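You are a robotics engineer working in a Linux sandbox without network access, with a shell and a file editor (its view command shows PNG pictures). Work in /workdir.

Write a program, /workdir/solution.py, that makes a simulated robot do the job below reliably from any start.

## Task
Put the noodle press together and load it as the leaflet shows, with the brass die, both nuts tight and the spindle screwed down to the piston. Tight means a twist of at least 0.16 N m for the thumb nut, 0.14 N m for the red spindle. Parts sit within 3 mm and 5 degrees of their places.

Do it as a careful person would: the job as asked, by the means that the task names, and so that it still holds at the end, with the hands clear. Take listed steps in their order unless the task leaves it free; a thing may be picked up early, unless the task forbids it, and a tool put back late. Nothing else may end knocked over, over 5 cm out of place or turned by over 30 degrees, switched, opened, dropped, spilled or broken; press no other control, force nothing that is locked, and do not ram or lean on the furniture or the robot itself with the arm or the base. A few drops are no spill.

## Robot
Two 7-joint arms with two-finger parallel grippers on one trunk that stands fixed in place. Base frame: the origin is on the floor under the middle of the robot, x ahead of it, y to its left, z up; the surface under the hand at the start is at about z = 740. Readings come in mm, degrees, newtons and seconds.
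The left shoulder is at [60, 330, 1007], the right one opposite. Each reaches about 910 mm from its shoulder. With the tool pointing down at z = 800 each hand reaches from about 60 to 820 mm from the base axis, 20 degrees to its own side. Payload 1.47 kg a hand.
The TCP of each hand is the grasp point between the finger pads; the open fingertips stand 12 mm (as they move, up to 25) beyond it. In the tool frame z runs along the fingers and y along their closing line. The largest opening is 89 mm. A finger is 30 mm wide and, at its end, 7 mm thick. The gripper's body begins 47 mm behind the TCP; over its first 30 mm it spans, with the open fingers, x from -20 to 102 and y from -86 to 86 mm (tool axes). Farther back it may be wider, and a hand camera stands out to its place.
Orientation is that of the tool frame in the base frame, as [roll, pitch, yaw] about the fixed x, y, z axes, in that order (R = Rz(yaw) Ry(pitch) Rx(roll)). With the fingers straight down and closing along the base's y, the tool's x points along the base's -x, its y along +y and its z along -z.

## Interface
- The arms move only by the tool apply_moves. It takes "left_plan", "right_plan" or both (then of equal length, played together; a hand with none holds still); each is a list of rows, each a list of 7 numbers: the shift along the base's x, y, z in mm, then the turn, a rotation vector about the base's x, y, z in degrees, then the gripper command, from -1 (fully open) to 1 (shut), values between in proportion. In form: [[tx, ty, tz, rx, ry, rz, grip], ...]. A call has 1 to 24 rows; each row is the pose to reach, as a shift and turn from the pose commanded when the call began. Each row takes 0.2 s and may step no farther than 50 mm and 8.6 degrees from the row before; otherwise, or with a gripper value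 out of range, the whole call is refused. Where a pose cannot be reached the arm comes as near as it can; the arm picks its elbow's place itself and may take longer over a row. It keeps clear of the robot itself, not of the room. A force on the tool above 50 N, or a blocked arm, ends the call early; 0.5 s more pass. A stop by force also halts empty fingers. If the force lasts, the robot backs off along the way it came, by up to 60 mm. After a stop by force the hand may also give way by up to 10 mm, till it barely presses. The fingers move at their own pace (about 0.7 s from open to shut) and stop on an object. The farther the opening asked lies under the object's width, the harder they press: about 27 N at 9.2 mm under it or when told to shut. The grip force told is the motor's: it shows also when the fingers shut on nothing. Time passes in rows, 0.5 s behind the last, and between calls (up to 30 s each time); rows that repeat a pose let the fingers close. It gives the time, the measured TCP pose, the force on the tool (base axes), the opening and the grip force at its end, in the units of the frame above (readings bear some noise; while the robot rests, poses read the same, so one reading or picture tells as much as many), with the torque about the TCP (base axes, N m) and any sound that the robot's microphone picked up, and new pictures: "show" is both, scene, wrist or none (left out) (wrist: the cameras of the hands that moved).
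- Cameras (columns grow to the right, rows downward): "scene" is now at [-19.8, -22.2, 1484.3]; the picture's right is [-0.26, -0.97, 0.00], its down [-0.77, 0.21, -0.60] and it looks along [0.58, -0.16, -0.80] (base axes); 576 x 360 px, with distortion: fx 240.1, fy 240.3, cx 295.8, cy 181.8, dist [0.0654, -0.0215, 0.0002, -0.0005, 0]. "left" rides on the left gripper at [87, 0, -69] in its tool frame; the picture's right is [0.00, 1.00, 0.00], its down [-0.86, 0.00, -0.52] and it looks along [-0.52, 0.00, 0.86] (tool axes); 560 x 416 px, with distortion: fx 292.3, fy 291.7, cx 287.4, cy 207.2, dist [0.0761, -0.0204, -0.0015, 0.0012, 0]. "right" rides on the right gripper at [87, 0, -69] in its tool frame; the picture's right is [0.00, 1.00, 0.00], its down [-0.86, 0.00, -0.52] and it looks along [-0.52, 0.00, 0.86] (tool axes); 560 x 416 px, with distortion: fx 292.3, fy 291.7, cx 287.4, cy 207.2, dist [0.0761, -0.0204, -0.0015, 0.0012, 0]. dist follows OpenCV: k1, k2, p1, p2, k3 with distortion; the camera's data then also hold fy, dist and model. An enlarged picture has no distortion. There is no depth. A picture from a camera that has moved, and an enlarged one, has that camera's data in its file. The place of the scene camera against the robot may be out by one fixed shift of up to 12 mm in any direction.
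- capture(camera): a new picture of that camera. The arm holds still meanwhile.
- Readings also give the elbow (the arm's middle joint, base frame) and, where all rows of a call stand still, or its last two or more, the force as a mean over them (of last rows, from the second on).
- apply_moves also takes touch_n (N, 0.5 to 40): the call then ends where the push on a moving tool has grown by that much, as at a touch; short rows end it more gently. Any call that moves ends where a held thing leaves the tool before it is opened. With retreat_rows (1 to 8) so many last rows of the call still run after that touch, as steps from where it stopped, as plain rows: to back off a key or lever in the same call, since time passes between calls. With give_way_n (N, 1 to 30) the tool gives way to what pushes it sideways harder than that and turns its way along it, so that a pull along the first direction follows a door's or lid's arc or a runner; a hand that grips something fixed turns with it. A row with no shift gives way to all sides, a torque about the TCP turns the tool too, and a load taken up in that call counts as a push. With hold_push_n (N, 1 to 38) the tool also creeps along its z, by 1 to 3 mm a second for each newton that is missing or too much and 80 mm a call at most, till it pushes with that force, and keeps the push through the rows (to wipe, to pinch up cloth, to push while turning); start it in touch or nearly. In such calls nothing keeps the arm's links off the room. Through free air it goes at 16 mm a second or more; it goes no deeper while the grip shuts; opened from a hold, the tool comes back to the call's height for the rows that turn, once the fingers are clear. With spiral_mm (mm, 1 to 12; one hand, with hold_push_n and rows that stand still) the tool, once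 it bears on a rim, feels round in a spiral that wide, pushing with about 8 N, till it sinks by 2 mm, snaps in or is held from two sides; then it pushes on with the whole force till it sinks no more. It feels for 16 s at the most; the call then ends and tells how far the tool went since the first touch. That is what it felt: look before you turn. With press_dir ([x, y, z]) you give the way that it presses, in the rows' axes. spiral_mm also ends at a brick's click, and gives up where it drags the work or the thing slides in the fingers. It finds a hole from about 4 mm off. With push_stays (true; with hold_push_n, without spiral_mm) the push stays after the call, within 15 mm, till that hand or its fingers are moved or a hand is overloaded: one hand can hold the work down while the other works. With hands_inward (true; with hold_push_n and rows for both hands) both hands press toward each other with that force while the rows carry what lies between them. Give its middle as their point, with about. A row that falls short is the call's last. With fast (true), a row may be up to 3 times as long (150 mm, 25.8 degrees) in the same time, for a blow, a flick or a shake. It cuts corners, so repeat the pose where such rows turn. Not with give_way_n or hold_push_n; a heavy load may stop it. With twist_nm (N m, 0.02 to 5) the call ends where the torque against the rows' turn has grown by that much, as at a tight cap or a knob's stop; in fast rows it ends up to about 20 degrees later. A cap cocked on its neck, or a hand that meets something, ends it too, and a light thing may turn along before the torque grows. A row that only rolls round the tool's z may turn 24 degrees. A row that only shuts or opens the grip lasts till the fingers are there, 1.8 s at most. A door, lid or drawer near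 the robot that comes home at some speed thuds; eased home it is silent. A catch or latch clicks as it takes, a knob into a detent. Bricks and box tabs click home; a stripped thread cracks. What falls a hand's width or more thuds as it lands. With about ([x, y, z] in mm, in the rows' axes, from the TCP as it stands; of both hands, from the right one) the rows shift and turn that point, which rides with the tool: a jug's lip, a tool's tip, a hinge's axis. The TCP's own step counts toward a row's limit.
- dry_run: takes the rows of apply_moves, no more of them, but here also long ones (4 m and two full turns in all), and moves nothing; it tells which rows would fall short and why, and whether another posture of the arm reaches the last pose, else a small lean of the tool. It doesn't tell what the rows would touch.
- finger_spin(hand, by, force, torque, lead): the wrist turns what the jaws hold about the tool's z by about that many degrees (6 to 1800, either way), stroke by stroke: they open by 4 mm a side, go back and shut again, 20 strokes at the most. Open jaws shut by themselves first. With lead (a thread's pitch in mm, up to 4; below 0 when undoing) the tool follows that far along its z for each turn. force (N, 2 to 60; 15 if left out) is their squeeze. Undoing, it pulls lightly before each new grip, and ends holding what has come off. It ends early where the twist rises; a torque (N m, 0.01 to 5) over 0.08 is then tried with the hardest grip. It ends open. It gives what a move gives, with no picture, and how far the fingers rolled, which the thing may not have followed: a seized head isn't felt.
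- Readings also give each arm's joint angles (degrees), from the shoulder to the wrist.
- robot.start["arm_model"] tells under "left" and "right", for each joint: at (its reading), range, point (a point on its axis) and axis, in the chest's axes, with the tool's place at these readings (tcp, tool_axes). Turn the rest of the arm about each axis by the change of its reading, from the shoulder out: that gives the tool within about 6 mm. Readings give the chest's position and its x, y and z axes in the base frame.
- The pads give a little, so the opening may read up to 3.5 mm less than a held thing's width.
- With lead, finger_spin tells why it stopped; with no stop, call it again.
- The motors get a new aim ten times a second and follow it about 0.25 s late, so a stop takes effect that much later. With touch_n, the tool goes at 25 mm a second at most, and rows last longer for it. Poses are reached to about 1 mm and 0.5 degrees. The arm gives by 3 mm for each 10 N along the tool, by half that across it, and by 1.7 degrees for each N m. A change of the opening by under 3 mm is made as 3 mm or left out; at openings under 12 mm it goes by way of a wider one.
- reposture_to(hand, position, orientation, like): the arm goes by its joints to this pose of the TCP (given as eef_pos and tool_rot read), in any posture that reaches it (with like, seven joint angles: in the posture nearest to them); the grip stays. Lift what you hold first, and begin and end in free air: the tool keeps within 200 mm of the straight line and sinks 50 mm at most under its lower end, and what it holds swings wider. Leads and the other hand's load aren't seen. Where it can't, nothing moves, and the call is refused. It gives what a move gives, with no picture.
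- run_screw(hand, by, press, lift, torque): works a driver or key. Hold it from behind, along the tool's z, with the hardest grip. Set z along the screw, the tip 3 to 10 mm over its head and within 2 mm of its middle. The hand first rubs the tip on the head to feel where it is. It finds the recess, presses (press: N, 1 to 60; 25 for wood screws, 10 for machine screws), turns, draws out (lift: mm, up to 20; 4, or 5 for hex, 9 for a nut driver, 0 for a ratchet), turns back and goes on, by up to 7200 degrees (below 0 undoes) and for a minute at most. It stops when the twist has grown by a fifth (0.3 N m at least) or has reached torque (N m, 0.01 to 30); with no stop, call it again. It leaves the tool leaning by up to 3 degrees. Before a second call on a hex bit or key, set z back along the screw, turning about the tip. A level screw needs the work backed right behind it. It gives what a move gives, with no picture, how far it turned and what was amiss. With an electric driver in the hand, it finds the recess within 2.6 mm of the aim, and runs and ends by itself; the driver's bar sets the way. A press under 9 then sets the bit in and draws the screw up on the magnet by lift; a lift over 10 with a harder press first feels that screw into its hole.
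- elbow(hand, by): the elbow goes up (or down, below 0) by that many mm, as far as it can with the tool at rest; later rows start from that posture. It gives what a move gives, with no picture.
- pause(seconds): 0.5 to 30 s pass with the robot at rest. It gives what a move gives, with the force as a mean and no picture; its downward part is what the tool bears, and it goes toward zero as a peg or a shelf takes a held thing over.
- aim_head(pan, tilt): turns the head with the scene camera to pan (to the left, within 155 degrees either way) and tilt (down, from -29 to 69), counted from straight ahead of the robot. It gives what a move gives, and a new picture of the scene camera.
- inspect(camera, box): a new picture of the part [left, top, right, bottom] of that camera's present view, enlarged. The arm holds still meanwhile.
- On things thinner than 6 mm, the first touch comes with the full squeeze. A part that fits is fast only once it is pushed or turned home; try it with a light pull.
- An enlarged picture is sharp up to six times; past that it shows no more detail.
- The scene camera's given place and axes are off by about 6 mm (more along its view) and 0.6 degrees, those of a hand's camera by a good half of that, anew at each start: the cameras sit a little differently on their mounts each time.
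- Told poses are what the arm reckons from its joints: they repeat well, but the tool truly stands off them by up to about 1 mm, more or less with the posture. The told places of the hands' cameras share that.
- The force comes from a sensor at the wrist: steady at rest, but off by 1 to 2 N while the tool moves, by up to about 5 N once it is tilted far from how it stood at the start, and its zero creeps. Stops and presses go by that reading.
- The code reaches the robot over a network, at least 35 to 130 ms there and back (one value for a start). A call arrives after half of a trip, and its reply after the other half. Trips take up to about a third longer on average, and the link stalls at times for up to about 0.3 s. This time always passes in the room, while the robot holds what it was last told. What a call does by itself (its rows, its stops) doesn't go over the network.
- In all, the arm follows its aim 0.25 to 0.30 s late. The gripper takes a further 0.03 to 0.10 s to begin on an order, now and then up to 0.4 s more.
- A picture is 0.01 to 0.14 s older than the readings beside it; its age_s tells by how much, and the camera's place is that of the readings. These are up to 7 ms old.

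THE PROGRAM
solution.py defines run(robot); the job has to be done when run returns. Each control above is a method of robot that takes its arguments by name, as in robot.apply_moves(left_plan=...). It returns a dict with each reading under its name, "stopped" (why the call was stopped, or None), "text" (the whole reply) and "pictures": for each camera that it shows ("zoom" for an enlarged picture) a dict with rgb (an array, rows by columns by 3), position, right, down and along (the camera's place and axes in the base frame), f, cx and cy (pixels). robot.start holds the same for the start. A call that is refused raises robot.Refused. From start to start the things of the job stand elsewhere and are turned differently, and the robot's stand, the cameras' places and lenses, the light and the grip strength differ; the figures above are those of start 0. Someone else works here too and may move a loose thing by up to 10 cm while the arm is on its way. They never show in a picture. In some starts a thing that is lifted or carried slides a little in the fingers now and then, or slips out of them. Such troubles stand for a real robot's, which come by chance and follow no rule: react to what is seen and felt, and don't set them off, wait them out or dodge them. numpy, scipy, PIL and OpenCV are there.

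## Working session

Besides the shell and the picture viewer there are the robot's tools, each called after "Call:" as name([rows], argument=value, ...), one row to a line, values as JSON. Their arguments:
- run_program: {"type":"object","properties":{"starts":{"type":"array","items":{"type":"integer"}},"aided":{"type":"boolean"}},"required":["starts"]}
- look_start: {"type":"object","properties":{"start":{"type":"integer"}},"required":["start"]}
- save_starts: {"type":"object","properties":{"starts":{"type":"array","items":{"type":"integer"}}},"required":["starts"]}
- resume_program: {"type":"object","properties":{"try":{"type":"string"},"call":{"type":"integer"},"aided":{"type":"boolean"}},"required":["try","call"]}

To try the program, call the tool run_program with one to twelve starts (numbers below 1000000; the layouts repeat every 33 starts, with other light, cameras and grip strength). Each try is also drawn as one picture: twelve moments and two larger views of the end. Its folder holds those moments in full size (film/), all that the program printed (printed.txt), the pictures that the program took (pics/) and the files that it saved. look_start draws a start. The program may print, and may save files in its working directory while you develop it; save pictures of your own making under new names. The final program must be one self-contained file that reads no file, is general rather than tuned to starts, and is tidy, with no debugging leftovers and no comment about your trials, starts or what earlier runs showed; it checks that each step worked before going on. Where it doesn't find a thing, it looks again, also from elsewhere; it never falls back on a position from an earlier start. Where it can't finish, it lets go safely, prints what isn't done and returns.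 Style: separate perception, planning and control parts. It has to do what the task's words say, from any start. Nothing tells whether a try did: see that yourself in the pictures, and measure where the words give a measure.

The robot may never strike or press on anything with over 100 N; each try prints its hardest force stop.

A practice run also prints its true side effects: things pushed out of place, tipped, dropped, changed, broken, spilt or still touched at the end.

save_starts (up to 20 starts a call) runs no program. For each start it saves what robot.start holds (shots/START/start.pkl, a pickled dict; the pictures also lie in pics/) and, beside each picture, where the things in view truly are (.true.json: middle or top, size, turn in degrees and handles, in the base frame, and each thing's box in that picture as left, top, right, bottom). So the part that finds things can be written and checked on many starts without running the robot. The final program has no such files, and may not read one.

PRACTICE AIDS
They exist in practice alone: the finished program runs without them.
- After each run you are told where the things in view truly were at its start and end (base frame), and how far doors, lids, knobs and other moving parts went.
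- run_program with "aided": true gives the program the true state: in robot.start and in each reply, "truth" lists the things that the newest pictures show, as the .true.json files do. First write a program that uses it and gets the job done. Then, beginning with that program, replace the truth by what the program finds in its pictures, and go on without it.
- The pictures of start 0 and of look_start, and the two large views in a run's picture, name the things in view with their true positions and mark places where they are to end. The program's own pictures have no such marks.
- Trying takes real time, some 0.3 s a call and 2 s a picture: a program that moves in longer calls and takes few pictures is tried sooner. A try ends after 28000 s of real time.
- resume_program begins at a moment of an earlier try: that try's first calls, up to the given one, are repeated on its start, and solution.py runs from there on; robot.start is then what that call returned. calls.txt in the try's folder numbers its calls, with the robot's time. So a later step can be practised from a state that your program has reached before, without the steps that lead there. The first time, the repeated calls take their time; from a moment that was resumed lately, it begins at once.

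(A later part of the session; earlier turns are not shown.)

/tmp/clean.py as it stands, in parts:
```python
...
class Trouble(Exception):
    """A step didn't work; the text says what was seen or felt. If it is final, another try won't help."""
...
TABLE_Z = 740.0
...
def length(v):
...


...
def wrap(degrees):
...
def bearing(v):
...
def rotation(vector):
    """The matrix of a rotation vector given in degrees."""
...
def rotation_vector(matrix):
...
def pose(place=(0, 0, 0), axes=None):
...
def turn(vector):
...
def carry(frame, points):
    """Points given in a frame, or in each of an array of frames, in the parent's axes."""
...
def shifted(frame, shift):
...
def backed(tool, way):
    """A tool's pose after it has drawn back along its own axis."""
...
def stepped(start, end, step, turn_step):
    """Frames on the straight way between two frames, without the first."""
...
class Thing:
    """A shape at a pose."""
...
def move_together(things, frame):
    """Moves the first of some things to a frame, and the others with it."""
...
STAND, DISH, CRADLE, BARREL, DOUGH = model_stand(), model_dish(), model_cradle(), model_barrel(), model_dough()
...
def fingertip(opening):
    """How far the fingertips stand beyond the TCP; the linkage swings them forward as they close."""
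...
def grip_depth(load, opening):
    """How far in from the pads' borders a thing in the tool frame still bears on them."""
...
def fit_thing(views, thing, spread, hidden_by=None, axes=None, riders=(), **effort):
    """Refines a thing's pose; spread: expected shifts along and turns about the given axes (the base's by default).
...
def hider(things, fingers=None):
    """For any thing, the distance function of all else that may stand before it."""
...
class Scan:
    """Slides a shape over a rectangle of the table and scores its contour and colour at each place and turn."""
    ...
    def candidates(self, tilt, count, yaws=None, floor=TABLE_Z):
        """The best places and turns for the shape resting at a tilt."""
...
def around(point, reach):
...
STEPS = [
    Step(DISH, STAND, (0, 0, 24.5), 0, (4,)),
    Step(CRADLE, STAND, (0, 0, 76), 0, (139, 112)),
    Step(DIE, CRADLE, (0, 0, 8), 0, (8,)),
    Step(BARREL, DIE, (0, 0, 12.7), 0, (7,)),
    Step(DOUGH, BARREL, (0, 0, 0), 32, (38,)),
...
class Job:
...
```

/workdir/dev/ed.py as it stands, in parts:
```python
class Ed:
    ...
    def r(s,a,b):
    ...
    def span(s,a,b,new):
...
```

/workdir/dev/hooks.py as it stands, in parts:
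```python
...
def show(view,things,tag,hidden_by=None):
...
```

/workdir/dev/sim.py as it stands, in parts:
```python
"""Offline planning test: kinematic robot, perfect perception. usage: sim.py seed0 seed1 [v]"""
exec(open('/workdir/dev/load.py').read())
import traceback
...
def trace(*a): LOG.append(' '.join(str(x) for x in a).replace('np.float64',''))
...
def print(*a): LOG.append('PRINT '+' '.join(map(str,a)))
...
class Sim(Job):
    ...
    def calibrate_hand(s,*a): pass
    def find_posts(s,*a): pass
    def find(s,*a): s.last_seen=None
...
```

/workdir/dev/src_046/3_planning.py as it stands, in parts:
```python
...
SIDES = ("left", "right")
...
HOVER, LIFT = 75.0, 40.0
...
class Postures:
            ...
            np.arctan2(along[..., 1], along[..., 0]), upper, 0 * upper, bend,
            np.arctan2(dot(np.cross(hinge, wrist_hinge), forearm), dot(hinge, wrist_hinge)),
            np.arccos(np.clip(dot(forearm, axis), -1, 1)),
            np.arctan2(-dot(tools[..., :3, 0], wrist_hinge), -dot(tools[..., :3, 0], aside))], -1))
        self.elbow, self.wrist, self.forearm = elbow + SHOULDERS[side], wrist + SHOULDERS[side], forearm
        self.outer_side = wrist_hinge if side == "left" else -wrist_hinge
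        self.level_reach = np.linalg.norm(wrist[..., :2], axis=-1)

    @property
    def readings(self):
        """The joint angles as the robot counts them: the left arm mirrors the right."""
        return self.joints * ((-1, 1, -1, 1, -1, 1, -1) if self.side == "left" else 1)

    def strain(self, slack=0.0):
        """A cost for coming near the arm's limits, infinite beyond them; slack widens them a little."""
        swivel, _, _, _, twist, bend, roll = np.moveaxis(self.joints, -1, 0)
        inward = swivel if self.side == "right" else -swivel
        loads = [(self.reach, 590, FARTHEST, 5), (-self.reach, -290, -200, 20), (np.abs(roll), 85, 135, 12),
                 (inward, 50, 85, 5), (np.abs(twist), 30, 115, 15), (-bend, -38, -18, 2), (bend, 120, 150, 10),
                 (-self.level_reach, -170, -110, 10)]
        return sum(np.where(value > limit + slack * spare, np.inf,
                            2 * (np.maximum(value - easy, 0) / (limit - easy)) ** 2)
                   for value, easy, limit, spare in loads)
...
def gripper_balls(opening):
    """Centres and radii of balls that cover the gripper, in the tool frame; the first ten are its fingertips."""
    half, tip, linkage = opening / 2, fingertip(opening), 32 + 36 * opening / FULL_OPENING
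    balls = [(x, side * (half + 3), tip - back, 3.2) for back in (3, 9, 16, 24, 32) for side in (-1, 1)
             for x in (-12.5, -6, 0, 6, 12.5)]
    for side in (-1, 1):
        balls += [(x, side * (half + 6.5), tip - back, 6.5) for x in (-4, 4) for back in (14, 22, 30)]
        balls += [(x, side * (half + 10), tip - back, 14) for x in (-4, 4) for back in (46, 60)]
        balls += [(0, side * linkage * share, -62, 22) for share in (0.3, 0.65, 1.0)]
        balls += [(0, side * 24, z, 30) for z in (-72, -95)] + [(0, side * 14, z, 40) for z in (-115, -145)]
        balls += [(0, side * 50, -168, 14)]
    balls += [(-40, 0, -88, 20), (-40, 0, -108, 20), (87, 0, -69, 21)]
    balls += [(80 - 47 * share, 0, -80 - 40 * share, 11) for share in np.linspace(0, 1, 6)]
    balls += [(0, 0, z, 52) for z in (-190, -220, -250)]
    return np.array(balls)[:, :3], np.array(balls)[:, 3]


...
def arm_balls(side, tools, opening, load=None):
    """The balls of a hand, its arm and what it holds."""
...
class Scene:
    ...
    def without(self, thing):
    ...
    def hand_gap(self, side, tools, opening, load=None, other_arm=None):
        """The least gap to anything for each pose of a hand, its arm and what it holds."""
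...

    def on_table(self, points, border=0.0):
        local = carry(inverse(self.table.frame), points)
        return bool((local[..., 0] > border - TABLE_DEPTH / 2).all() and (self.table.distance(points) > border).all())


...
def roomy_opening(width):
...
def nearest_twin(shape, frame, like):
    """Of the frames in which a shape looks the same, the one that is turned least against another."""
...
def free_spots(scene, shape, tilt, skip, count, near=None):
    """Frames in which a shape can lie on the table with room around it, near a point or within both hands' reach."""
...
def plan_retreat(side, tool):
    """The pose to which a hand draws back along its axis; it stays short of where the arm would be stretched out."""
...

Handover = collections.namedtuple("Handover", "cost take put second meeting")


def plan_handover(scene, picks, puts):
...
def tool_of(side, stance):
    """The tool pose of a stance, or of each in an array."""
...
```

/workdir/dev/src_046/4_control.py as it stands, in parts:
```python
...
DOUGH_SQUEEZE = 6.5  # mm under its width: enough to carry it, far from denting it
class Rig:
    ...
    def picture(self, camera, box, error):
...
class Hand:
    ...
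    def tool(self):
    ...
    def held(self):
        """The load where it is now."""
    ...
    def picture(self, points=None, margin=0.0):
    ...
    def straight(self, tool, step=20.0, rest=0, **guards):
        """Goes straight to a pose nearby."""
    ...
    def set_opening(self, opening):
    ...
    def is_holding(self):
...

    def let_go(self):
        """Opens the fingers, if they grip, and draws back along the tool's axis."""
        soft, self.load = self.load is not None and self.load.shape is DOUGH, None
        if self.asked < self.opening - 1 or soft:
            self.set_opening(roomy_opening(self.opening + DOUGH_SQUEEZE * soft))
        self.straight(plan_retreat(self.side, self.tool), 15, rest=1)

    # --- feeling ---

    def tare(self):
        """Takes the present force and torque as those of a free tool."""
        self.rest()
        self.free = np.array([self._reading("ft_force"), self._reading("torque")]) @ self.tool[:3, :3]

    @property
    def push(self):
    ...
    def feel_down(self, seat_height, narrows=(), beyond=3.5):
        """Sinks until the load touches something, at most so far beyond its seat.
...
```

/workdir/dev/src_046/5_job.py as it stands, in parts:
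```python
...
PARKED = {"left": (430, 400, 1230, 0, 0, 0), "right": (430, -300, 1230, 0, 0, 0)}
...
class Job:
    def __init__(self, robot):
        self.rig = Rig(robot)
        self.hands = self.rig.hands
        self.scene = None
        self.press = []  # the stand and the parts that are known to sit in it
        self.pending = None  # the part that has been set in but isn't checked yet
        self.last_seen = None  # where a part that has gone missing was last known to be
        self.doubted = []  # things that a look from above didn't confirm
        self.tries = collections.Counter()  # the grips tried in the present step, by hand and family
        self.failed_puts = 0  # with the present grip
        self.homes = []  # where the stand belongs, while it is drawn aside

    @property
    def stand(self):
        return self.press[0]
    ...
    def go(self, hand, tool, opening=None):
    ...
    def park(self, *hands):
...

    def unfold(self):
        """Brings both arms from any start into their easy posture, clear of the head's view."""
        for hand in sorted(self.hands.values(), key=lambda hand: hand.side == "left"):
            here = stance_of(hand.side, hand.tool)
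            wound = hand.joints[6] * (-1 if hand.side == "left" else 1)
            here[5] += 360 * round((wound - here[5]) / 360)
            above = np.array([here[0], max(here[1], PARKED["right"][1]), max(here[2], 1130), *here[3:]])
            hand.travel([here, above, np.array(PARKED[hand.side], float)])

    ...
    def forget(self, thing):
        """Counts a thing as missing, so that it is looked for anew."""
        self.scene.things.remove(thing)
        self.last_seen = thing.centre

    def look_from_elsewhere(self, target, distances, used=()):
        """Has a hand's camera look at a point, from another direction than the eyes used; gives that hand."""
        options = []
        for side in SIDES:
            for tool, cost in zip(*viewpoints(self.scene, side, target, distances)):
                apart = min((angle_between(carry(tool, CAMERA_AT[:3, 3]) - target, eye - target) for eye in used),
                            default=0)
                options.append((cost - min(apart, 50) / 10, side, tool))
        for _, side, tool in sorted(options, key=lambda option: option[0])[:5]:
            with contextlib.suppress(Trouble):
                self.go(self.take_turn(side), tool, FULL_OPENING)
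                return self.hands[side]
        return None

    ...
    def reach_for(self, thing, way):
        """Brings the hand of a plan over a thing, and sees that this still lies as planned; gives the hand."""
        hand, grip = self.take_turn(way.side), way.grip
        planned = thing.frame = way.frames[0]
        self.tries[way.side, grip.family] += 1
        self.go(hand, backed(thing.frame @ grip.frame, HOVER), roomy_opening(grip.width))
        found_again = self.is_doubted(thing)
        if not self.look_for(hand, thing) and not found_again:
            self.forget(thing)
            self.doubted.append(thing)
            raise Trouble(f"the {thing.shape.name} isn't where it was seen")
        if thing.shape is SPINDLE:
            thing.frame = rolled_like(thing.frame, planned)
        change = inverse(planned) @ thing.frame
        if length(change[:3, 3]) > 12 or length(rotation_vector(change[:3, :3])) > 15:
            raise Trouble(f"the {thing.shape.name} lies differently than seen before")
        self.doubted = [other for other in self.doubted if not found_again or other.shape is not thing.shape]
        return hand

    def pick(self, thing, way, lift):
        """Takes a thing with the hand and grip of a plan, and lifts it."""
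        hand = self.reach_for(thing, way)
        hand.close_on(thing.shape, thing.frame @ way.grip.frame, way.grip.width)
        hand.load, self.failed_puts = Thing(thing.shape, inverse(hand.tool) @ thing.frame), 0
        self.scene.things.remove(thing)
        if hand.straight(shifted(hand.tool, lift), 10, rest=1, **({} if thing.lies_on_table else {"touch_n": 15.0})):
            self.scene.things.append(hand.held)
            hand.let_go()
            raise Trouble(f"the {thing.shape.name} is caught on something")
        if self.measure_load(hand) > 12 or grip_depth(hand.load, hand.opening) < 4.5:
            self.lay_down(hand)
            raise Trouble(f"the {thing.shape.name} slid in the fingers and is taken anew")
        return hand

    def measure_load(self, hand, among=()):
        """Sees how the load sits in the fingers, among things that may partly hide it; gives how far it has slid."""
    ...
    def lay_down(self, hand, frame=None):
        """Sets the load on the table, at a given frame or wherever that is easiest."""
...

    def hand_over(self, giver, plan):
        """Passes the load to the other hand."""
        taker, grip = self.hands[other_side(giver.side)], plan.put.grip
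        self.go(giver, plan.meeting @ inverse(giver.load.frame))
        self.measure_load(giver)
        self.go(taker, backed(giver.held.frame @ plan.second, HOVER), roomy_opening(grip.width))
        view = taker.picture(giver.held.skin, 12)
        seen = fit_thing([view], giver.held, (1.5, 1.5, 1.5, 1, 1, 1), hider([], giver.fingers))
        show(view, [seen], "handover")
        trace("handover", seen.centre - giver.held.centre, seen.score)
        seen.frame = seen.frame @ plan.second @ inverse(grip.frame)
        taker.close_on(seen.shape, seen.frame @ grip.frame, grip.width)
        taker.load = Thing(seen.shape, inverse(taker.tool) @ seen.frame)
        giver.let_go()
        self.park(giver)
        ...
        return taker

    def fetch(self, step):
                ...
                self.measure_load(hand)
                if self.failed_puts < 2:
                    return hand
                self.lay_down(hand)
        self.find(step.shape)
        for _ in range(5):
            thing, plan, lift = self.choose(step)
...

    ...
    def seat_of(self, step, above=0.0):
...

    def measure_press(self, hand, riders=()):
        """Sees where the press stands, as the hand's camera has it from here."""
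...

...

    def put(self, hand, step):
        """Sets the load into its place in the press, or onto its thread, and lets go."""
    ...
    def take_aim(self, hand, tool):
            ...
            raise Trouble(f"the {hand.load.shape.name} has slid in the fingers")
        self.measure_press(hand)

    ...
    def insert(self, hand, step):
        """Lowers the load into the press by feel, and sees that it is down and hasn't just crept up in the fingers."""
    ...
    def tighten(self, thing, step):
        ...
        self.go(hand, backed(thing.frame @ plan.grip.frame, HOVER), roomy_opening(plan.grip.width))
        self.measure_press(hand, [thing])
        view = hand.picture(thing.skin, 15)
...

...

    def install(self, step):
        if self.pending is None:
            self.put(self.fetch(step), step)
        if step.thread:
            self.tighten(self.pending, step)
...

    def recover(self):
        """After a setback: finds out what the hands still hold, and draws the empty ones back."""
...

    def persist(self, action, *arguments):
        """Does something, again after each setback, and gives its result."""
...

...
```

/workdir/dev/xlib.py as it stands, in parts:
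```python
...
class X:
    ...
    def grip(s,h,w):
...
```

```bash
cd /workdir && cat > /tmp/e.py <<'EOF'
import sys; sys.path.insert(0,'/workdir/dev')
from ed import Ed
with Ed('src/3_planning.py') as e:
    e.r('''(-40, 0, -108, 20), (87, 0, -69, 21)]
    balls += [(80 - 47 * share, 0, -80 - 40 * share, 11) for share in np.linspace(0, 1, 6)]''',
'''(-40, 0, -108, 20), (93, 0, -82, 24)]
    balls += [(81 - 45 * share, 0, -90 - 37 * share, 12) for share in np.linspace(0, 1, 6)]''')
    e.r('''

Handover = collections''','''

def plan_escape(scene, side, tool, opening):
    """The roomiest pose on a hand's way back along its axis, short of where it would graze something."""
    tools = np.array([tool, *stepped(tool, plan_retreat(side, tool), 5, 5)])
    gaps = scene.gaps(*arm_balls(side, tools, opening))
    passable = np.logical_and.accumulate((gaps > np.minimum(gaps[0] - 2, 1)).all(1))
    return tools[np.where(passable, gaps.min(1) + 0.2 * np.arange(len(tools)), -np.inf).argmax()]


Handover = collections''')
    e.r('''    def on_table(self, points''','''    def approach_gap(self, side, tool, opening):
        """The least gap to anything while an empty hand comes along its axis to a pose."""
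        return self.hand_gap(side, np.array([backed(tool, way) for way in np.linspace(0, HOVER, 11)]), opening).min()

    def on_table(self, points''')
with Ed('src/4_control.py') as e:
    e.span('''    def let_go(self):''','''    # --- feeling''','''    def release(self):
        """Opens the fingers, if they grip."""
        soft, self.load = self.load is not None and self.load.shape is DOUGH, None
        if self.asked < self.opening - 1 or soft:
            self.set_opening(roomy_opening(self.opening + DOUGH_SQUEEZE * soft))

    def let_go(self):
        """Releases what is held and draws back along the tool's axis."""
        self.release()
        self.straight(plan_retreat(self.side, self.tool), 15, rest=1)

''')
with Ed('src/5_job.py') as e:
    e.r('''        self.homes = []  # where the stand belongs, while it is drawn aside
''','''        self.homes = []  # where the stand belongs, while it is drawn aside
        self.press_in_doubt = False  # whether the press may stand elsewhere than it is thought to
        self.least_press_score = 0.36  # how well the press has to show in a close picture
''')
    e.r('''    @property
    def steps_left(self):''','''    @property
    def assembly(self):
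        """The stand and all that moves with it."""
        return self.press + ([self.pending] if self.pending else [])

    @property
    def steps_left(self):''')
    e.r('''    def unfold(self):''','''    def back_off(self, hand):
        """Opens a hand whose work has broken off, and draws it back by feel, as far as there is room."""
        hand.release()
        hand.straight(plan_escape(self.scene, hand.side, hand.tool, hand.opening), 5, touch_n=8.0)

    def unfold(self):''')
    e.r('''        """Has a hand's camera look at a point, from another direction than the eyes used; gives that hand."""
        options = []
        for side in SIDES:''','''        """Has an empty hand's camera look at a point, from another direction than the eyes used; gives that hand."""
        options = []
        for side in (side for side in SIDES if self.hands[side].load is None):''')
    e.r('''        if length(change[:3, 3]) > 12 or length(rotation_vector(change[:3, :3])) > 15:
''','''        planned_gap, gap = (self.scene.without(thing).approach_gap(hand.side, frame @ grip.frame, hand.opening)
                            for frame in (planned, thing.frame))
        trace("approach gaps", planned_gap, gap)
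        if length(change[:3, 3]) > 12 or length(rotation_vector(change[:3, :3])) > 15 or gap < min(planned_gap - 2, 0):
''')
    e.span('''        self.scene.things.remove(thing)
        if hand.straight(shifted(hand.tool, lift)''','''            self.lay_down(hand)
            raise Trouble(f"the {thing.shape.name} slid''','''        self.scene.things.remove(thing)
        taken_at = hand.tool
        if hand.straight(shifted(taken_at, lift), 10, rest=1, **({} if thing.lies_on_table else {"touch_n": 15.0})):
            self.scene.things.append(hand.held)
            self.back_off(hand)
            raise Trouble(f"the {thing.shape.name} is caught on something")
        try:
            slid = self.measure_load(hand)
        except Trouble:
            hand.feel_down(taken_at[2, 3], beyond=0.0)
            self.last_seen = thing.centre
            hand.let_go()
            raise
        if slid > 12 or grip_depth(hand.load, hand.opening) < 4.5:
''')
    e.r('''    def hand_over(self, giver, plan):''','''    def shed(self, hand):
        """Sets a load that can't be made out on the table by feel, from high above; it then counts as missing."""
        shape = hand.load.shape
        spots = free_spots(self.scene, shape, shape.tilts[0], (), 1, np.append(PARKED[hand.side][:2], TABLE_Z))
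        if not spots:
            raise Trouble(f"there is no place to lay the {shape.name} down")
        self.park(hand)
        self.go(hand, tool_of(hand.side, (*spots[0][:2, 3], TABLE_Z + 330, 0, 0, 0)))
        hand.feel_down(TABLE_Z + fingertip(hand.opening), beyond=0.0)
        self.last_seen = spots[0][:3, 3]
        hand.let_go()

    def hand_over(self, giver, plan):''')
    e.r('''                self.measure_load(hand)
                if self.failed_puts < 2:
                    return hand
                self.lay_down(hand)
''','''                if self.failed_puts < 2:
                    return hand
                self.lay_down(hand)
                self.find_press()
''')
    e.span('''    def measure_press(self''','''    def put(self''','''    def fit_press(self, hand, view, start):
        """The stand as a hand's picture shows it with all that sits in it, sought near a frame."""
        known, parts = self.stand.frame, self.assembly
        move_together(parts, shifted(start, Z * (TABLE_Z - start[2, 3])))
        seen = fit_thing([view], self.stand, (2, 2, 0.7, 0, 0, 0.5),
                         hider(parts + ([hand.held] if hand.load else []), hand.fingers), riders=parts[1:])
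        move_together(parts, known)
        trace("press", seen.frame[:3, 3] - known[:3, 3], wrap(bearing(seen.frame[:3, 0]) - bearing(known[:3, 0])), round(seen.score, 2))
        return seen

    def measure_press(self, hand):
        """Sees exactly where the press stands, as the hand's camera has it from here."""
        view = hand.picture(np.vstack([thing.skin for thing in self.assembly]), 10)
        seen = self.fit_press(hand, view, self.stand.frame)
        if seen.score < self.least_press_score:
            self.press_in_doubt = True
            raise Trouble("the press isn't seen where it stood")
        move_together(self.assembly, seen.frame)
        show(view, self.assembly, "press", hider(self.assembly, hand.fingers))

    def find_press(self):
        """Looks for the press anew from afar, if need be from several sides."""
        known, eyes = self.stand.frame, []
        for _ in range(4):
            hand = self.look_from_elsewhere(self.stand.centre - 40 * Z, (380, 460, 560), eyes)
            if not hand:
                raise Trouble("there is no free place to look from")
            view = hand.picture(self.stand.skin, 60)
            guesses = [fit_thing([view], guess, (5, 5, 0, 0, 0, 2), reach=14.0)
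                       for guess in Scan(view, STAND, *around(self.stand.centre, 130)).candidates(0, 2)]
            seen = max((self.fit_press(hand, view, nearest_twin(STAND, guess.frame, known))
                        for guess in [self.stand, *guesses]), key=lambda thing: thing.score)
            show(view, [seen], "afar")
            if seen.score > self.least_press_score + 0.06:
                if self.press_in_doubt and np.abs(seen.skin - self.stand.skin).max() < 4:
                    self.least_press_score -= 0.05  # it hasn't moved, so the close picture was just a poor one
                move_together(self.assembly, seen.frame)
                self.press_in_doubt = False
                return
            eyes.append(view.eye)
        raise Trouble("the press is nowhere to be seen", final=True)

''')
    e.r('self.measure_press(hand, [thing])','self.measure_press(hand)')
    e.span('''    def recover(self):''','''    def persist(''','''    def note_loss(self, held):
        """Counts a part that has left the fingers as set in, if it was over its place, or else as missing."""
        trace("lost", held.shape.name, "at", held.centre)
        step = self.steps_left[0]
        seat = self.seat_of(step, step.fall if step.thread else 0)
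        if held.shape is step.shape and length((held.frame - seat)[:2, 3]) < 10:
            self.pending = Thing(step.shape, seat)
            self.scene.things.append(self.pending)
        else:
            self.last_seen = held.centre

    def recover(self):
        """After a setback: finds out what the hands still hold and how, and draws the empty ones out of tight places."""
        for hand in self.hands.values():
            if hand.load is None:
                if self.scene and self.scene.hand_gap(hand.side, hand.tool[None], hand.opening) < 8:
                    self.back_off(hand)
            elif not hand.is_holding():
                self.note_loss(hand.held)
                self.back_off(hand)
            else:
                try:
                    self.measure_load(hand)
                except Trouble:
                    self.shed(hand)

''')
    e.r('''    def install(self, step):
''','''    def install(self, step):
        if self.press_in_doubt:
            self.find_press()
''')
EOF
python3 /tmp/e.py && python3 dev/final.py /tmp/clean.py && export OMP_NUM_THREADS=1 && sed -i 's/    def find_posts(s,\*a): pass/    def find_posts(s,*a): pass\n    def find_press(s,*a): pass/' dev/sim.py && (nohup python3 dev/sim.py 0 50 > /tmp/sim_new.txt 2>&1 &) ; sleep 500; cat /tmp/sim_old.txt | cut -c1-150; echo; cat /tmp/sim_new.txt | cut -c1-200
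```

```text
undefined set()
2881 lines, longest 121 over 120: 1 over 140: 0
0 ok cpu 24 t 251 wind 0 over 0 {} 
1 ok cpu 17 t 263 wind 0 over 0 {} 
2 ok cpu 19 t 272 wind 0 over 0 {} 
3 ok cpu 20 t 240 wind 1 over 0 {} 
4 ok cpu 21 t 246 wind 0 over 0 {} 
5 ok cpu 38 t 281 wind 0 over 0 {} 
6 ok cpu 17 t 261 wind 0 over 0 {} 
7 ok cpu 18 t 245 wind 0 over 0 {} 
8 ok cpu 17 t 249 wind 0 over 0 {} 
9 ok cpu 57 t 367 wind 0 over 0 {} 
10 ok cpu 19 t 288 wind 0 over 0 {} 
11 ok cpu 20 t 282 wind 0 over 0 {} 
12 ok cpu 18 t 245 wind 0 over 0 {} 
13 ok cpu 21 t 231 wind 0 over 0 {} 
14 ok cpu 20 t 247 wind 0 over 0 {} 
15 ok cpu 20 t 252 wind 0 over 0 {} 
16 ok cpu 20 t 261 wind 0 over 0 {} 
17 ok cpu 20 t 277 wind 0 over 0 {} 
18 ok cpu 19 t 265 wind 0 over 0 {} 
19 ok cpu 28 t 282 wind 0 over 0 {} 
20 ok cpu 21 t 250 wind 0 over 0 {} 
21 ok cpu 17 t 251 wind 0 over 0 {} 
22 ok cpu 19 t 235 wind 0 over 0 {} 
23 ok cpu 20 t 239 wind 0 over 0 {} 

0 ok cpu 26 t 252 wind 0 over 0 {} 
1 ok cpu 17 t 265 wind 0 over 0 {} 
2 ok cpu 18 t 271 wind 0 over 0 {} 
3 ok cpu 19 t 246 wind 0 over 0 {} 
4 ok cpu 23 t 244 wind 0 over 0 {} 
5 ok cpu 38 t 280 wind 0 over 0 {} 
6 ok cpu 16 t 260 wind 0 over 0 {} 
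7 ok cpu 20 t 245 wind 0 over 0 {} 
8 ok cpu 17 t 249 wind 0 over 0 {} 
9 ok cpu 55 t 367 wind 0 over 0 {} 
10 ok cpu 18 t 288 wind 0 over 0 {} 
11 ok cpu 19 t 284 wind 0 over 0 {} 
12 ok cpu 20 t 246 wind 0 over 0 {} 
13 ok cpu 21 t 238 wind 0 over 0 {} 
14 ok cpu 19 t 247 wind 0 over 0 {} 
15 ok cpu 21 t 250 wind 0 over 0 {} 
16 ok cpu 19 t 264 wind 0 over 0 {} 
17 ok cpu 20 t 277 wind 0 over 0 {} 
18 ok cpu 18 t 265 wind 0 over 0 {} 
19 ok cpu 26 t 281 wind 0 over 0 {} 
20 ok cpu 21 t 250 wind 0 over 0 {} 
21 ok cpu 17 t 251 wind 0 over 0 {} 
```

```bash
cd /workdir && cat > dev/x11.py <<'EOF'
# dev only: spoil the program's own beliefs now and then, to exercise the remedies
_run=run; _mp=Job.measure_press; _ml=Job.measure_load; F={}
def mp(job,hand):
    F['np']+=1
    if F['np'] in F['press']:
        r=F['r']; a=r.uniform(0,360); d=r.uniform(12,35); y=r.uniform(-14,14); F['true']=job.stand.frame
        move_together(job.assembly,shifted(job.stand.frame@turn(Z*y),rotation(Z*a)@X*d)); print('INJECT press %.0f mm %.0f deg, %d parts'%(d,y,len(job.assembly)))
    _mp(job,hand)
def ml(job,hand,among=()):
    k=hand.load.shape.name; F['nl'][k]+=1
    if (k,F['nl'][k]) in F['load']: raise Trouble('INJECT unseen '+k)
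    return _ml(job,hand,among)
_fp=Job.find_press
def fp(job):
    _fp(job)
    if 'true' in F: print('refound, off by %.1f'%np.abs(job.stand.skin-carry(F['true'],STAND.skin)).max())
Job.measure_press=mp; Job.measure_load=ml; Job.find_press=fp
def run(robot):
    t0=time.time(); r=np.random.default_rng(int(abs(robot.start['left_eef_pos'][0])*10))
    names=[s.shape.name for s in STEPS]; a,b,c=r.choice(sorted(set(names)),3,replace=False)
    F.update(r=r,np=0,press=set(r.integers(1,8,1))|set(r.integers(10,17,1))|set(r.integers(19,26,1)),nl=collections.Counter(),load={(a,1),(b,2),(b,3),(c,2),(c,3)})
    try: _run(robot)
    except Exception: print(traceback.format_exc()[-700:])
    print('real %.0f cpu %.0f'%(time.time()-t0,time.process_time()))
EOF
awk 'length>120' /tmp/clean.py; sleep 560; paste <(cut -c1-60 /tmp/sim_old.txt) <(cut -c1-200 /tmp/sim_new.txt) | tail -28
```

```text
        """After a setback: finds out what the hands still hold and how, and draws the empty ones out of tight places."""
22 ok cpu 19 t 235 wind 0 over 0 {} 	22 ok cpu 19 t 236 wind 0 over 0 {} 
23 ok cpu 20 t 239 wind 0 over 0 {} 	23 ok cpu 20 t 239 wind 0 over 0 {} 
24 ok cpu 22 t 262 wind 0 over 0 {} 	24 ok cpu 21 t 260 wind 0 over 0 {} 
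25 ok cpu 20 t 260 wind 0 over 0 {} 	25 ok cpu 18 t 260 wind 0 over 0 {} 
26 ok cpu 22 t 255 wind 0 over 0 {} 	26 ok cpu 19 t 258 wind 0 over 0 {} 
27 ok cpu 19 t 245 wind 0 over 0 {} 	27 ok cpu 18 t 245 wind 0 over 0 {} 
28 ok cpu 25 t 279 wind 0 over 0 {} 	28 ok cpu 25 t 279 wind 0 over 0 {} 
29 ok cpu 25 t 256 wind 0 over 0 {} 	29 ok cpu 24 t 255 wind 0 over 0 {} 
30 ok cpu 18 t 252 wind 0 over 0 {} 	30 ok cpu 19 t 250 wind 0 over 0 {} 
31 ok cpu 20 t 267 wind 0 over 0 {} 	31 ok cpu 19 t 263 wind 0 over 0 {} 
32 ok cpu 19 t 256 wind 0 over 0 {} 	32 ok cpu 19 t 256 wind 0 over 0 {} 
33 ok cpu 20 t 255 wind 0 over 0 {} 	33 ok cpu 20 t 255 wind 0 over 0 {} 
34 ok cpu 20 t 254 wind 0 over 0 {} 	34 ok cpu 20 t 254 wind 0 over 0 {} 
35 ok cpu 19 t 258 wind 0 over 0 {} 	35 ok cpu 18 t 257 wind 0 over 0 {} 
36 ok cpu 18 t 263 wind 0 over 0 {} 	36 ok cpu 17 t 261 wind 0 over 0 {} 
37 ok cpu 19 t 253 wind 0 over 0 {} 	37 ok cpu 17 t 258 wind 0 over 0 {} 
38 ok cpu 28 t 278 wind 0 over 0 {} 	38 ok cpu 26 t 277 wind 0 over 0 {} 
39 ok cpu 33 t 313 wind 0 over 0 {} 	39 ok cpu 33 t 312 wind 0 over 0 {} 
40 ok cpu 20 t 238 wind 0 over 0 {} 	40 ok cpu 22 t 236 wind 1 over 0 {} 
41 ok cpu 17 t 248 wind 0 over 0 {} 	41 ok cpu 17 t 247 wind 0 over 0 {} 
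42 ok cpu 19 t 270 wind 0 over 0 {} 	42 ok cpu 19 t 270 wind 0 over 0 {} 
43 ok cpu 18 t 262 wind 0 over 0 {} 	43 ok cpu 18 t 262 wind 0 over 0 {} 
44 ok cpu 17 t 252 wind 0 over 0 {} 	44 ok cpu 18 t 251 wind 0 over 0 {} 
45 ok cpu 21 t 270 wind 0 over 0 {} 	45 ok cpu 21 t 270 wind 0 over 0 {} 
46 ok cpu 21 t 263 wind 0 over 0 {} 	46 ok cpu 20 t 259 wind 0 over 0 {} 
47 ok cpu 19 t 256 wind 0 over 0 {} 	47 ok cpu 19 t 256 wind 0 over 0 {} 
48 ok cpu 23 t 268 wind 0 over 0 {} 	48 ok cpu 23 t 268 wind 0 over 0 {} 
49 ok cpu 18 t 239 wind 0 over 0 {} 	49 ok cpu 18 t 239 wind 0 over 0 {} 
```

```bash
cd /workdir && sed -i 's/After a setback: finds out what the hands still hold and how, and draws the empty ones out of tight places\./After a setback: finds out what the hands still hold and how, and draws empty ones out of tight places./' src/5_job.py && python3 dev/mk.py dev/x11.py
```

```text
(no output)
```

Call:
run_program(starts=[111,121,206,207], aided=true)

```text
start 111: the program ran to its end; ended at 1698 s after 975 calls; force stops 0; side effects: none; picture: runs/051_start111/film.png
truly, at the start (base frame, mm): noodle press stand middle [679.0, 29.0, 847.0], turned -9.0 degrees; noodle dish middle [511.0, 214.0, 759.0], turned -16.0 degrees; wooden cradle middle [704.0, 352.0, 748.0], turned 93.0 degrees; brass die middle [758.0, 148.0, 750.0], turned 128.0 degrees; steel barrel middle [507.0, -33.0, 775.0], turned -171.0 degrees; rice dough middle [595.0, -389.0, 766.0], turned -150.0 degrees; piston middle [741.0, -270.0, 757.0], turned -180.0 degrees; cross bar middle [807.0, -172.0, 749.0], turned 8.0 degrees; thumb nut middle [613.0, -168.0, 748.0], turned 43.0 degrees; thumb nut middle [472.0, -263.0, 748.0], turned -132.0 degrees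; red spindle middle [557.0, -142.0, 756.0], turned -65.0 degrees; dough board middle [513.0, -383.0, 742.0], turned -97.0 degrees; spindle rest middle [694.0, -389.0, 755.0], turned -97.0 degrees; slotted steel die middle [596.0, 363.0, 750.0], turned -97.0 degrees
truly, at the end (base frame, mm): noodle press stand middle [680.0, 30.0, 847.0], turned -9.0 degrees; noodle dish middle [680.0, 31.0, 783.0], turned 1.0 degrees; wooden cradle middle [679.0, 30.0, 824.0], turned -9.0 degrees; brass die middle [679.0, 30.0, 834.0], turned 29.0 degrees; steel barrel middle [679.0, 30.0, 872.0], turned 135.0 degrees; piston middle [679.0, 30.0, 907.0], turned -113.0 degrees; cross bar middle [680.0, 30.0, 936.0], turned -9.0 degrees; thumb nut middle [601.0, 42.0, 950.0], turned 61.0 degrees; thumb nut middle [759.0, 17.0, 950.0], turned -107.0 degrees; red spindle middle [680.0, 30.0, 957.0], turned -60.0 degrees
setback: the fingers didn't close on the dish
setback: the dish lies differently than seen before
setback: INJECT unseen brass die
INJECT press 33 mm 7 deg, 4 parts
setback: the press isn't seen where it stood
refound, off by 0.2
setback: INJECT unseen piston
INJECT press 17 mm -7 deg, 6 parts
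setback: the press isn't seen where it stood
refound, off by 1.1
the thumb nut is tight at 0.32 N m
INJECT press 20 mm 7 deg, 9 parts
setback: the press isn't seen where it stood
refound, off by 0.8
the thumb nut is tight at 0.33 N m
the thumb nut is tight at 0.37 N m
setback: INJECT unseen spindle
the spindle is tight at 0.36 N m
the press is put together and loaded
real 3644 cpu 136

start 121: the program ran to its end; ended at 1450 s after 839 calls; force stops 0; side effects: none; picture: runs/051_start121/film.png
truly, at the start (base frame, mm): noodle press stand middle [653.0, 40.0, 847.0], turned -179.0 degrees; noodle dish middle [467.0, 97.0, 759.0], turned 9.0 degrees; wooden cradle middle [655.0, 212.0, 748.0], turned 35.0 degrees; brass die middle [487.0, -59.0, 750.0], turned -124.0 degrees; steel barrel middle [622.0, -181.0, 775.0], turned -48.0 degrees; rice dough middle [550.0, -216.0, 766.0], turned -79.0 degrees; piston middle [758.0, -187.0, 757.0], turned 25.0 degrees; cross bar middle [532.0, -487.0, 749.0], turned 180.0 degrees; thumb nut middle [705.0, -313.0, 748.0], turned 73.0 degrees; thumb nut middle [509.0, -292.0, 748.0], turned 79.0 degrees; red spindle middle [686.0, -497.0, 756.0], turned -102.0 degrees; dough board middle [506.0, -402.0, 742.0], turned -89.0 degrees; slotted steel die middle [485.0, 348.0, 750.0], turned -89.0 degrees; spindle rest middle [686.0, -383.0, 755.0], turned -89.0 degrees
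truly, at the end (base frame, mm): noodle press stand middle [653.0, 40.0, 847.0], turned -179.0 degrees; noodle dish middle [653.0, 40.0, 783.0], turned 49.0 degrees; wooden cradle middle [653.0, 40.0, 824.0], turned 1.0 degrees; brass die middle [654.0, 40.0, 834.0], turned -52.0 degrees; steel barrel middle [655.0, 40.0, 872.0], turned -65.0 degrees; rice dough middle [655.0, 39.0, 863.0], turned -114.0 degrees; piston middle [655.0, 41.0, 907.0], turned 41.0 degrees; cross bar middle [654.0, 40.0, 936.0], turned -179.0 degrees; thumb nut middle [733.0, 42.0, 950.0], turned 102.0 degrees; thumb nut middle [573.0, 38.0, 950.0], turned 144.0 degrees; red spindle middle [654.0, 40.0, 957.0], turned -22.0 degrees
INJECT press 13 mm 6 deg, 3 parts
setback: the press isn't seen where it stood
refound, off by 0.5
setback: INJECT unseen brass die
setback: INJECT unseen barrel
setback: INJECT unseen cross bar
INJECT press 14 mm 10 deg, 8 parts
setback: the press isn't seen where it stood
refound, off by 1.0
the thumb nut is tight at 0.30 N m
the thumb nut is tight at 0.29 N m
INJECT press 20 mm 6 deg, 10 parts
setback: the press isn't seen where it stood
refound, off by 1.0
the thumb nut is tight at 0.30 N m
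setback: the spindle lies differently than seen before
the spindle is tight at 0.44 N m
the press is put together and loaded
real 3226 cpu 138

start 206: the program ran to its end; ended at 1355 s after 734 calls; force stops 0; side effects: none; picture: runs/051_start206/film.png
truly, at the start (base frame, mm): noodle press stand middle [554.0, -67.0, 847.0], turned -29.0 degrees; noodle dish middle [614.0, 97.0, 759.0], turned -93.0 degrees; wooden cradle middle [714.0, 308.0, 748.0], turned 135.0 degrees; brass die middle [506.0, 121.0, 750.0], turned 148.0 degrees; steel barrel middle [444.0, -271.0, 775.0], turned -40.0 degrees; rice dough middle [457.0, -191.0, 766.0], turned 41.0 degrees; piston middle [599.0, -222.0, 757.0], turned -99.0 degrees; cross bar middle [408.0, -537.0, 749.0], turned -33.0 degrees; thumb nut middle [370.0, -331.0, 748.0], turned -48.0 degrees; thumb nut middle [730.0, -405.0, 748.0], turned 160.0 degrees; red spindle middle [550.0, -346.0, 756.0], turned -86.0 degrees; dough board middle [387.0, -416.0, 742.0], turned -100.0 degrees; spindle rest middle [567.0, -432.0, 755.0], turned -100.0 degrees; slotted steel die middle [509.0, 324.0, 750.0], turned -100.0 degrees
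truly, at the end (base frame, mm): noodle press stand middle [554.0, -67.0, 847.0], turned -29.0 degrees; noodle dish middle [554.0, -67.0, 783.0], turned -122.0 degrees; wooden cradle middle [554.0, -67.0, 824.0], turned 151.0 degrees; brass die middle [554.0, -66.0, 834.0], turned 119.0 degrees; steel barrel middle [555.0, -66.0, 872.0], turned -59.0 degrees; rice dough middle [554.0, -65.0, 863.0], turned 51.0 degrees; piston middle [554.0, -67.0, 907.0], turned -82.0 degrees; cross bar middle [554.0, -67.0, 936.0], turned -28.0 degrees; thumb nut middle [484.0, -29.0, 950.0], turned -4.0 degrees; thumb nut middle [624.0, -106.0, 950.0], turned 159.0 degrees; red spindle middle [554.0, -67.0, 957.0], turned 121.0 degrees
setback: INJECT unseen cradle
setback: the fingers didn't close on the brass die
setback: the brass die lies differently than seen before
INJECT press 13 mm 9 deg, 4 parts
setback: the press isn't seen where it stood
refound, off by 0.9
setback: INJECT unseen dough
INJECT press 16 mm 2 deg, 6 parts
setback: the press isn't seen where it stood
refound, off by 1.4
setback: INJECT unseen thumb nut
the thumb nut is tight at 0.29 N m
the thumb nut is tight at 0.37 N m
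the spindle is tight at 0.38 N m
INJECT press 20 mm -11 deg, 11 parts
setback: the press isn't seen where it stood
refound, off by 0.5
the spindle is tight at 0.29 N m
the press is put together and loaded
real 2888 cpu 126

start 207: the program ran to its end; ended at 1980 s after 1013 calls; force stops 1, the hardest at 50 N; side effects: none; picture: runs/051_start207/film.png
truly, at the start (base frame, mm): noodle press stand middle [680.0, 150.0, 847.0], turned 91.0 degrees; noodle dish middle [504.0, 202.0, 759.0], turned 75.0 degrees; wooden cradle middle [667.0, 371.0, 748.0], turned 145.0 degrees; brass die middle [472.0, 389.0, 750.0], turned 27.0 degrees; steel barrel middle [697.0, -315.0, 775.0], turned 154.0 degrees; rice dough middle [509.0, 10.0, 766.0], turned 79.0 degrees; piston middle [574.0, -317.0, 757.0], turned 134.0 degrees; cross bar middle [640.0, -146.0, 749.0], turned -94.0 degrees; thumb nut middle [886.0, -66.0, 748.0], turned -154.0 degrees; thumb nut middle [862.0, 95.0, 748.0], turned 2.0 degrees; red spindle middle [713.0, -22.0, 756.0], turned 74.0 degrees; dough board middle [557.0, -206.0, 742.0], turned -87.0 degrees; spindle rest middle [736.0, -181.0, 755.0], turned -87.0 degrees
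truly, at the end (base frame, mm): noodle press stand middle [651.0, 124.0, 847.0], turned 67.0 degrees; noodle dish middle [651.0, 124.0, 783.0], turned 153.0 degrees; wooden cradle middle [651.0, 124.0, 824.0], turned -114.0 degrees; brass die middle [652.0, 124.0, 834.0], turned 23.0 degrees; steel barrel middle [652.0, 124.0, 872.0], turned -112.0 degrees; rice dough middle [651.0, 124.0, 863.0], turned 94.0 degrees; piston middle [652.0, 124.0, 907.0], turned 92.0 degrees; cross bar middle [651.0, 124.0, 936.0], turned -113.0 degrees; thumb nut middle [683.0, 198.0, 950.0], turned 99.0 degrees; thumb nut middle [619.0, 51.0, 950.0], turned -86.0 degrees; red spindle middle [651.0, 124.0, 957.0], turned -173.0 degrees
setback: INJECT unseen thumb nut
setback: the thumb nut slipped in the left hand
setback: the right arm stopped: stopped in row 11 (right hand): the force on the tool passed its limit at 50 N (the readings are from after the stop); the commanded pose is now the measured one
INJECT press 32 mm -6 deg, 2 parts
setback: the press isn't seen where it stood
refound, off by 0.9
setback: INJECT unseen brass die
setback: INJECT unseen barrel
setback: the barrel slid in the fingers and is taken anew
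setback: the piston slipped in the right hand
setback: the piston slipped in the right hand
INJECT press 17 mm -4 deg, 7 parts
setback: the press isn't seen where it stood
refound, off by 0.6
the thumb nut is tight at 0.34 N m
the thumb nut is tight at 0.28 N m
setback: the spindle lies differently than seen before
the spindle is tight at 0.32 N m
INJECT press 30 mm 5 deg, 11 parts
setback: the press isn't seen where it stood
refound, off by 0.9
the spindle is tight at 0.54 N m
the press is put together and loaded
real 3643 cpu 291
```

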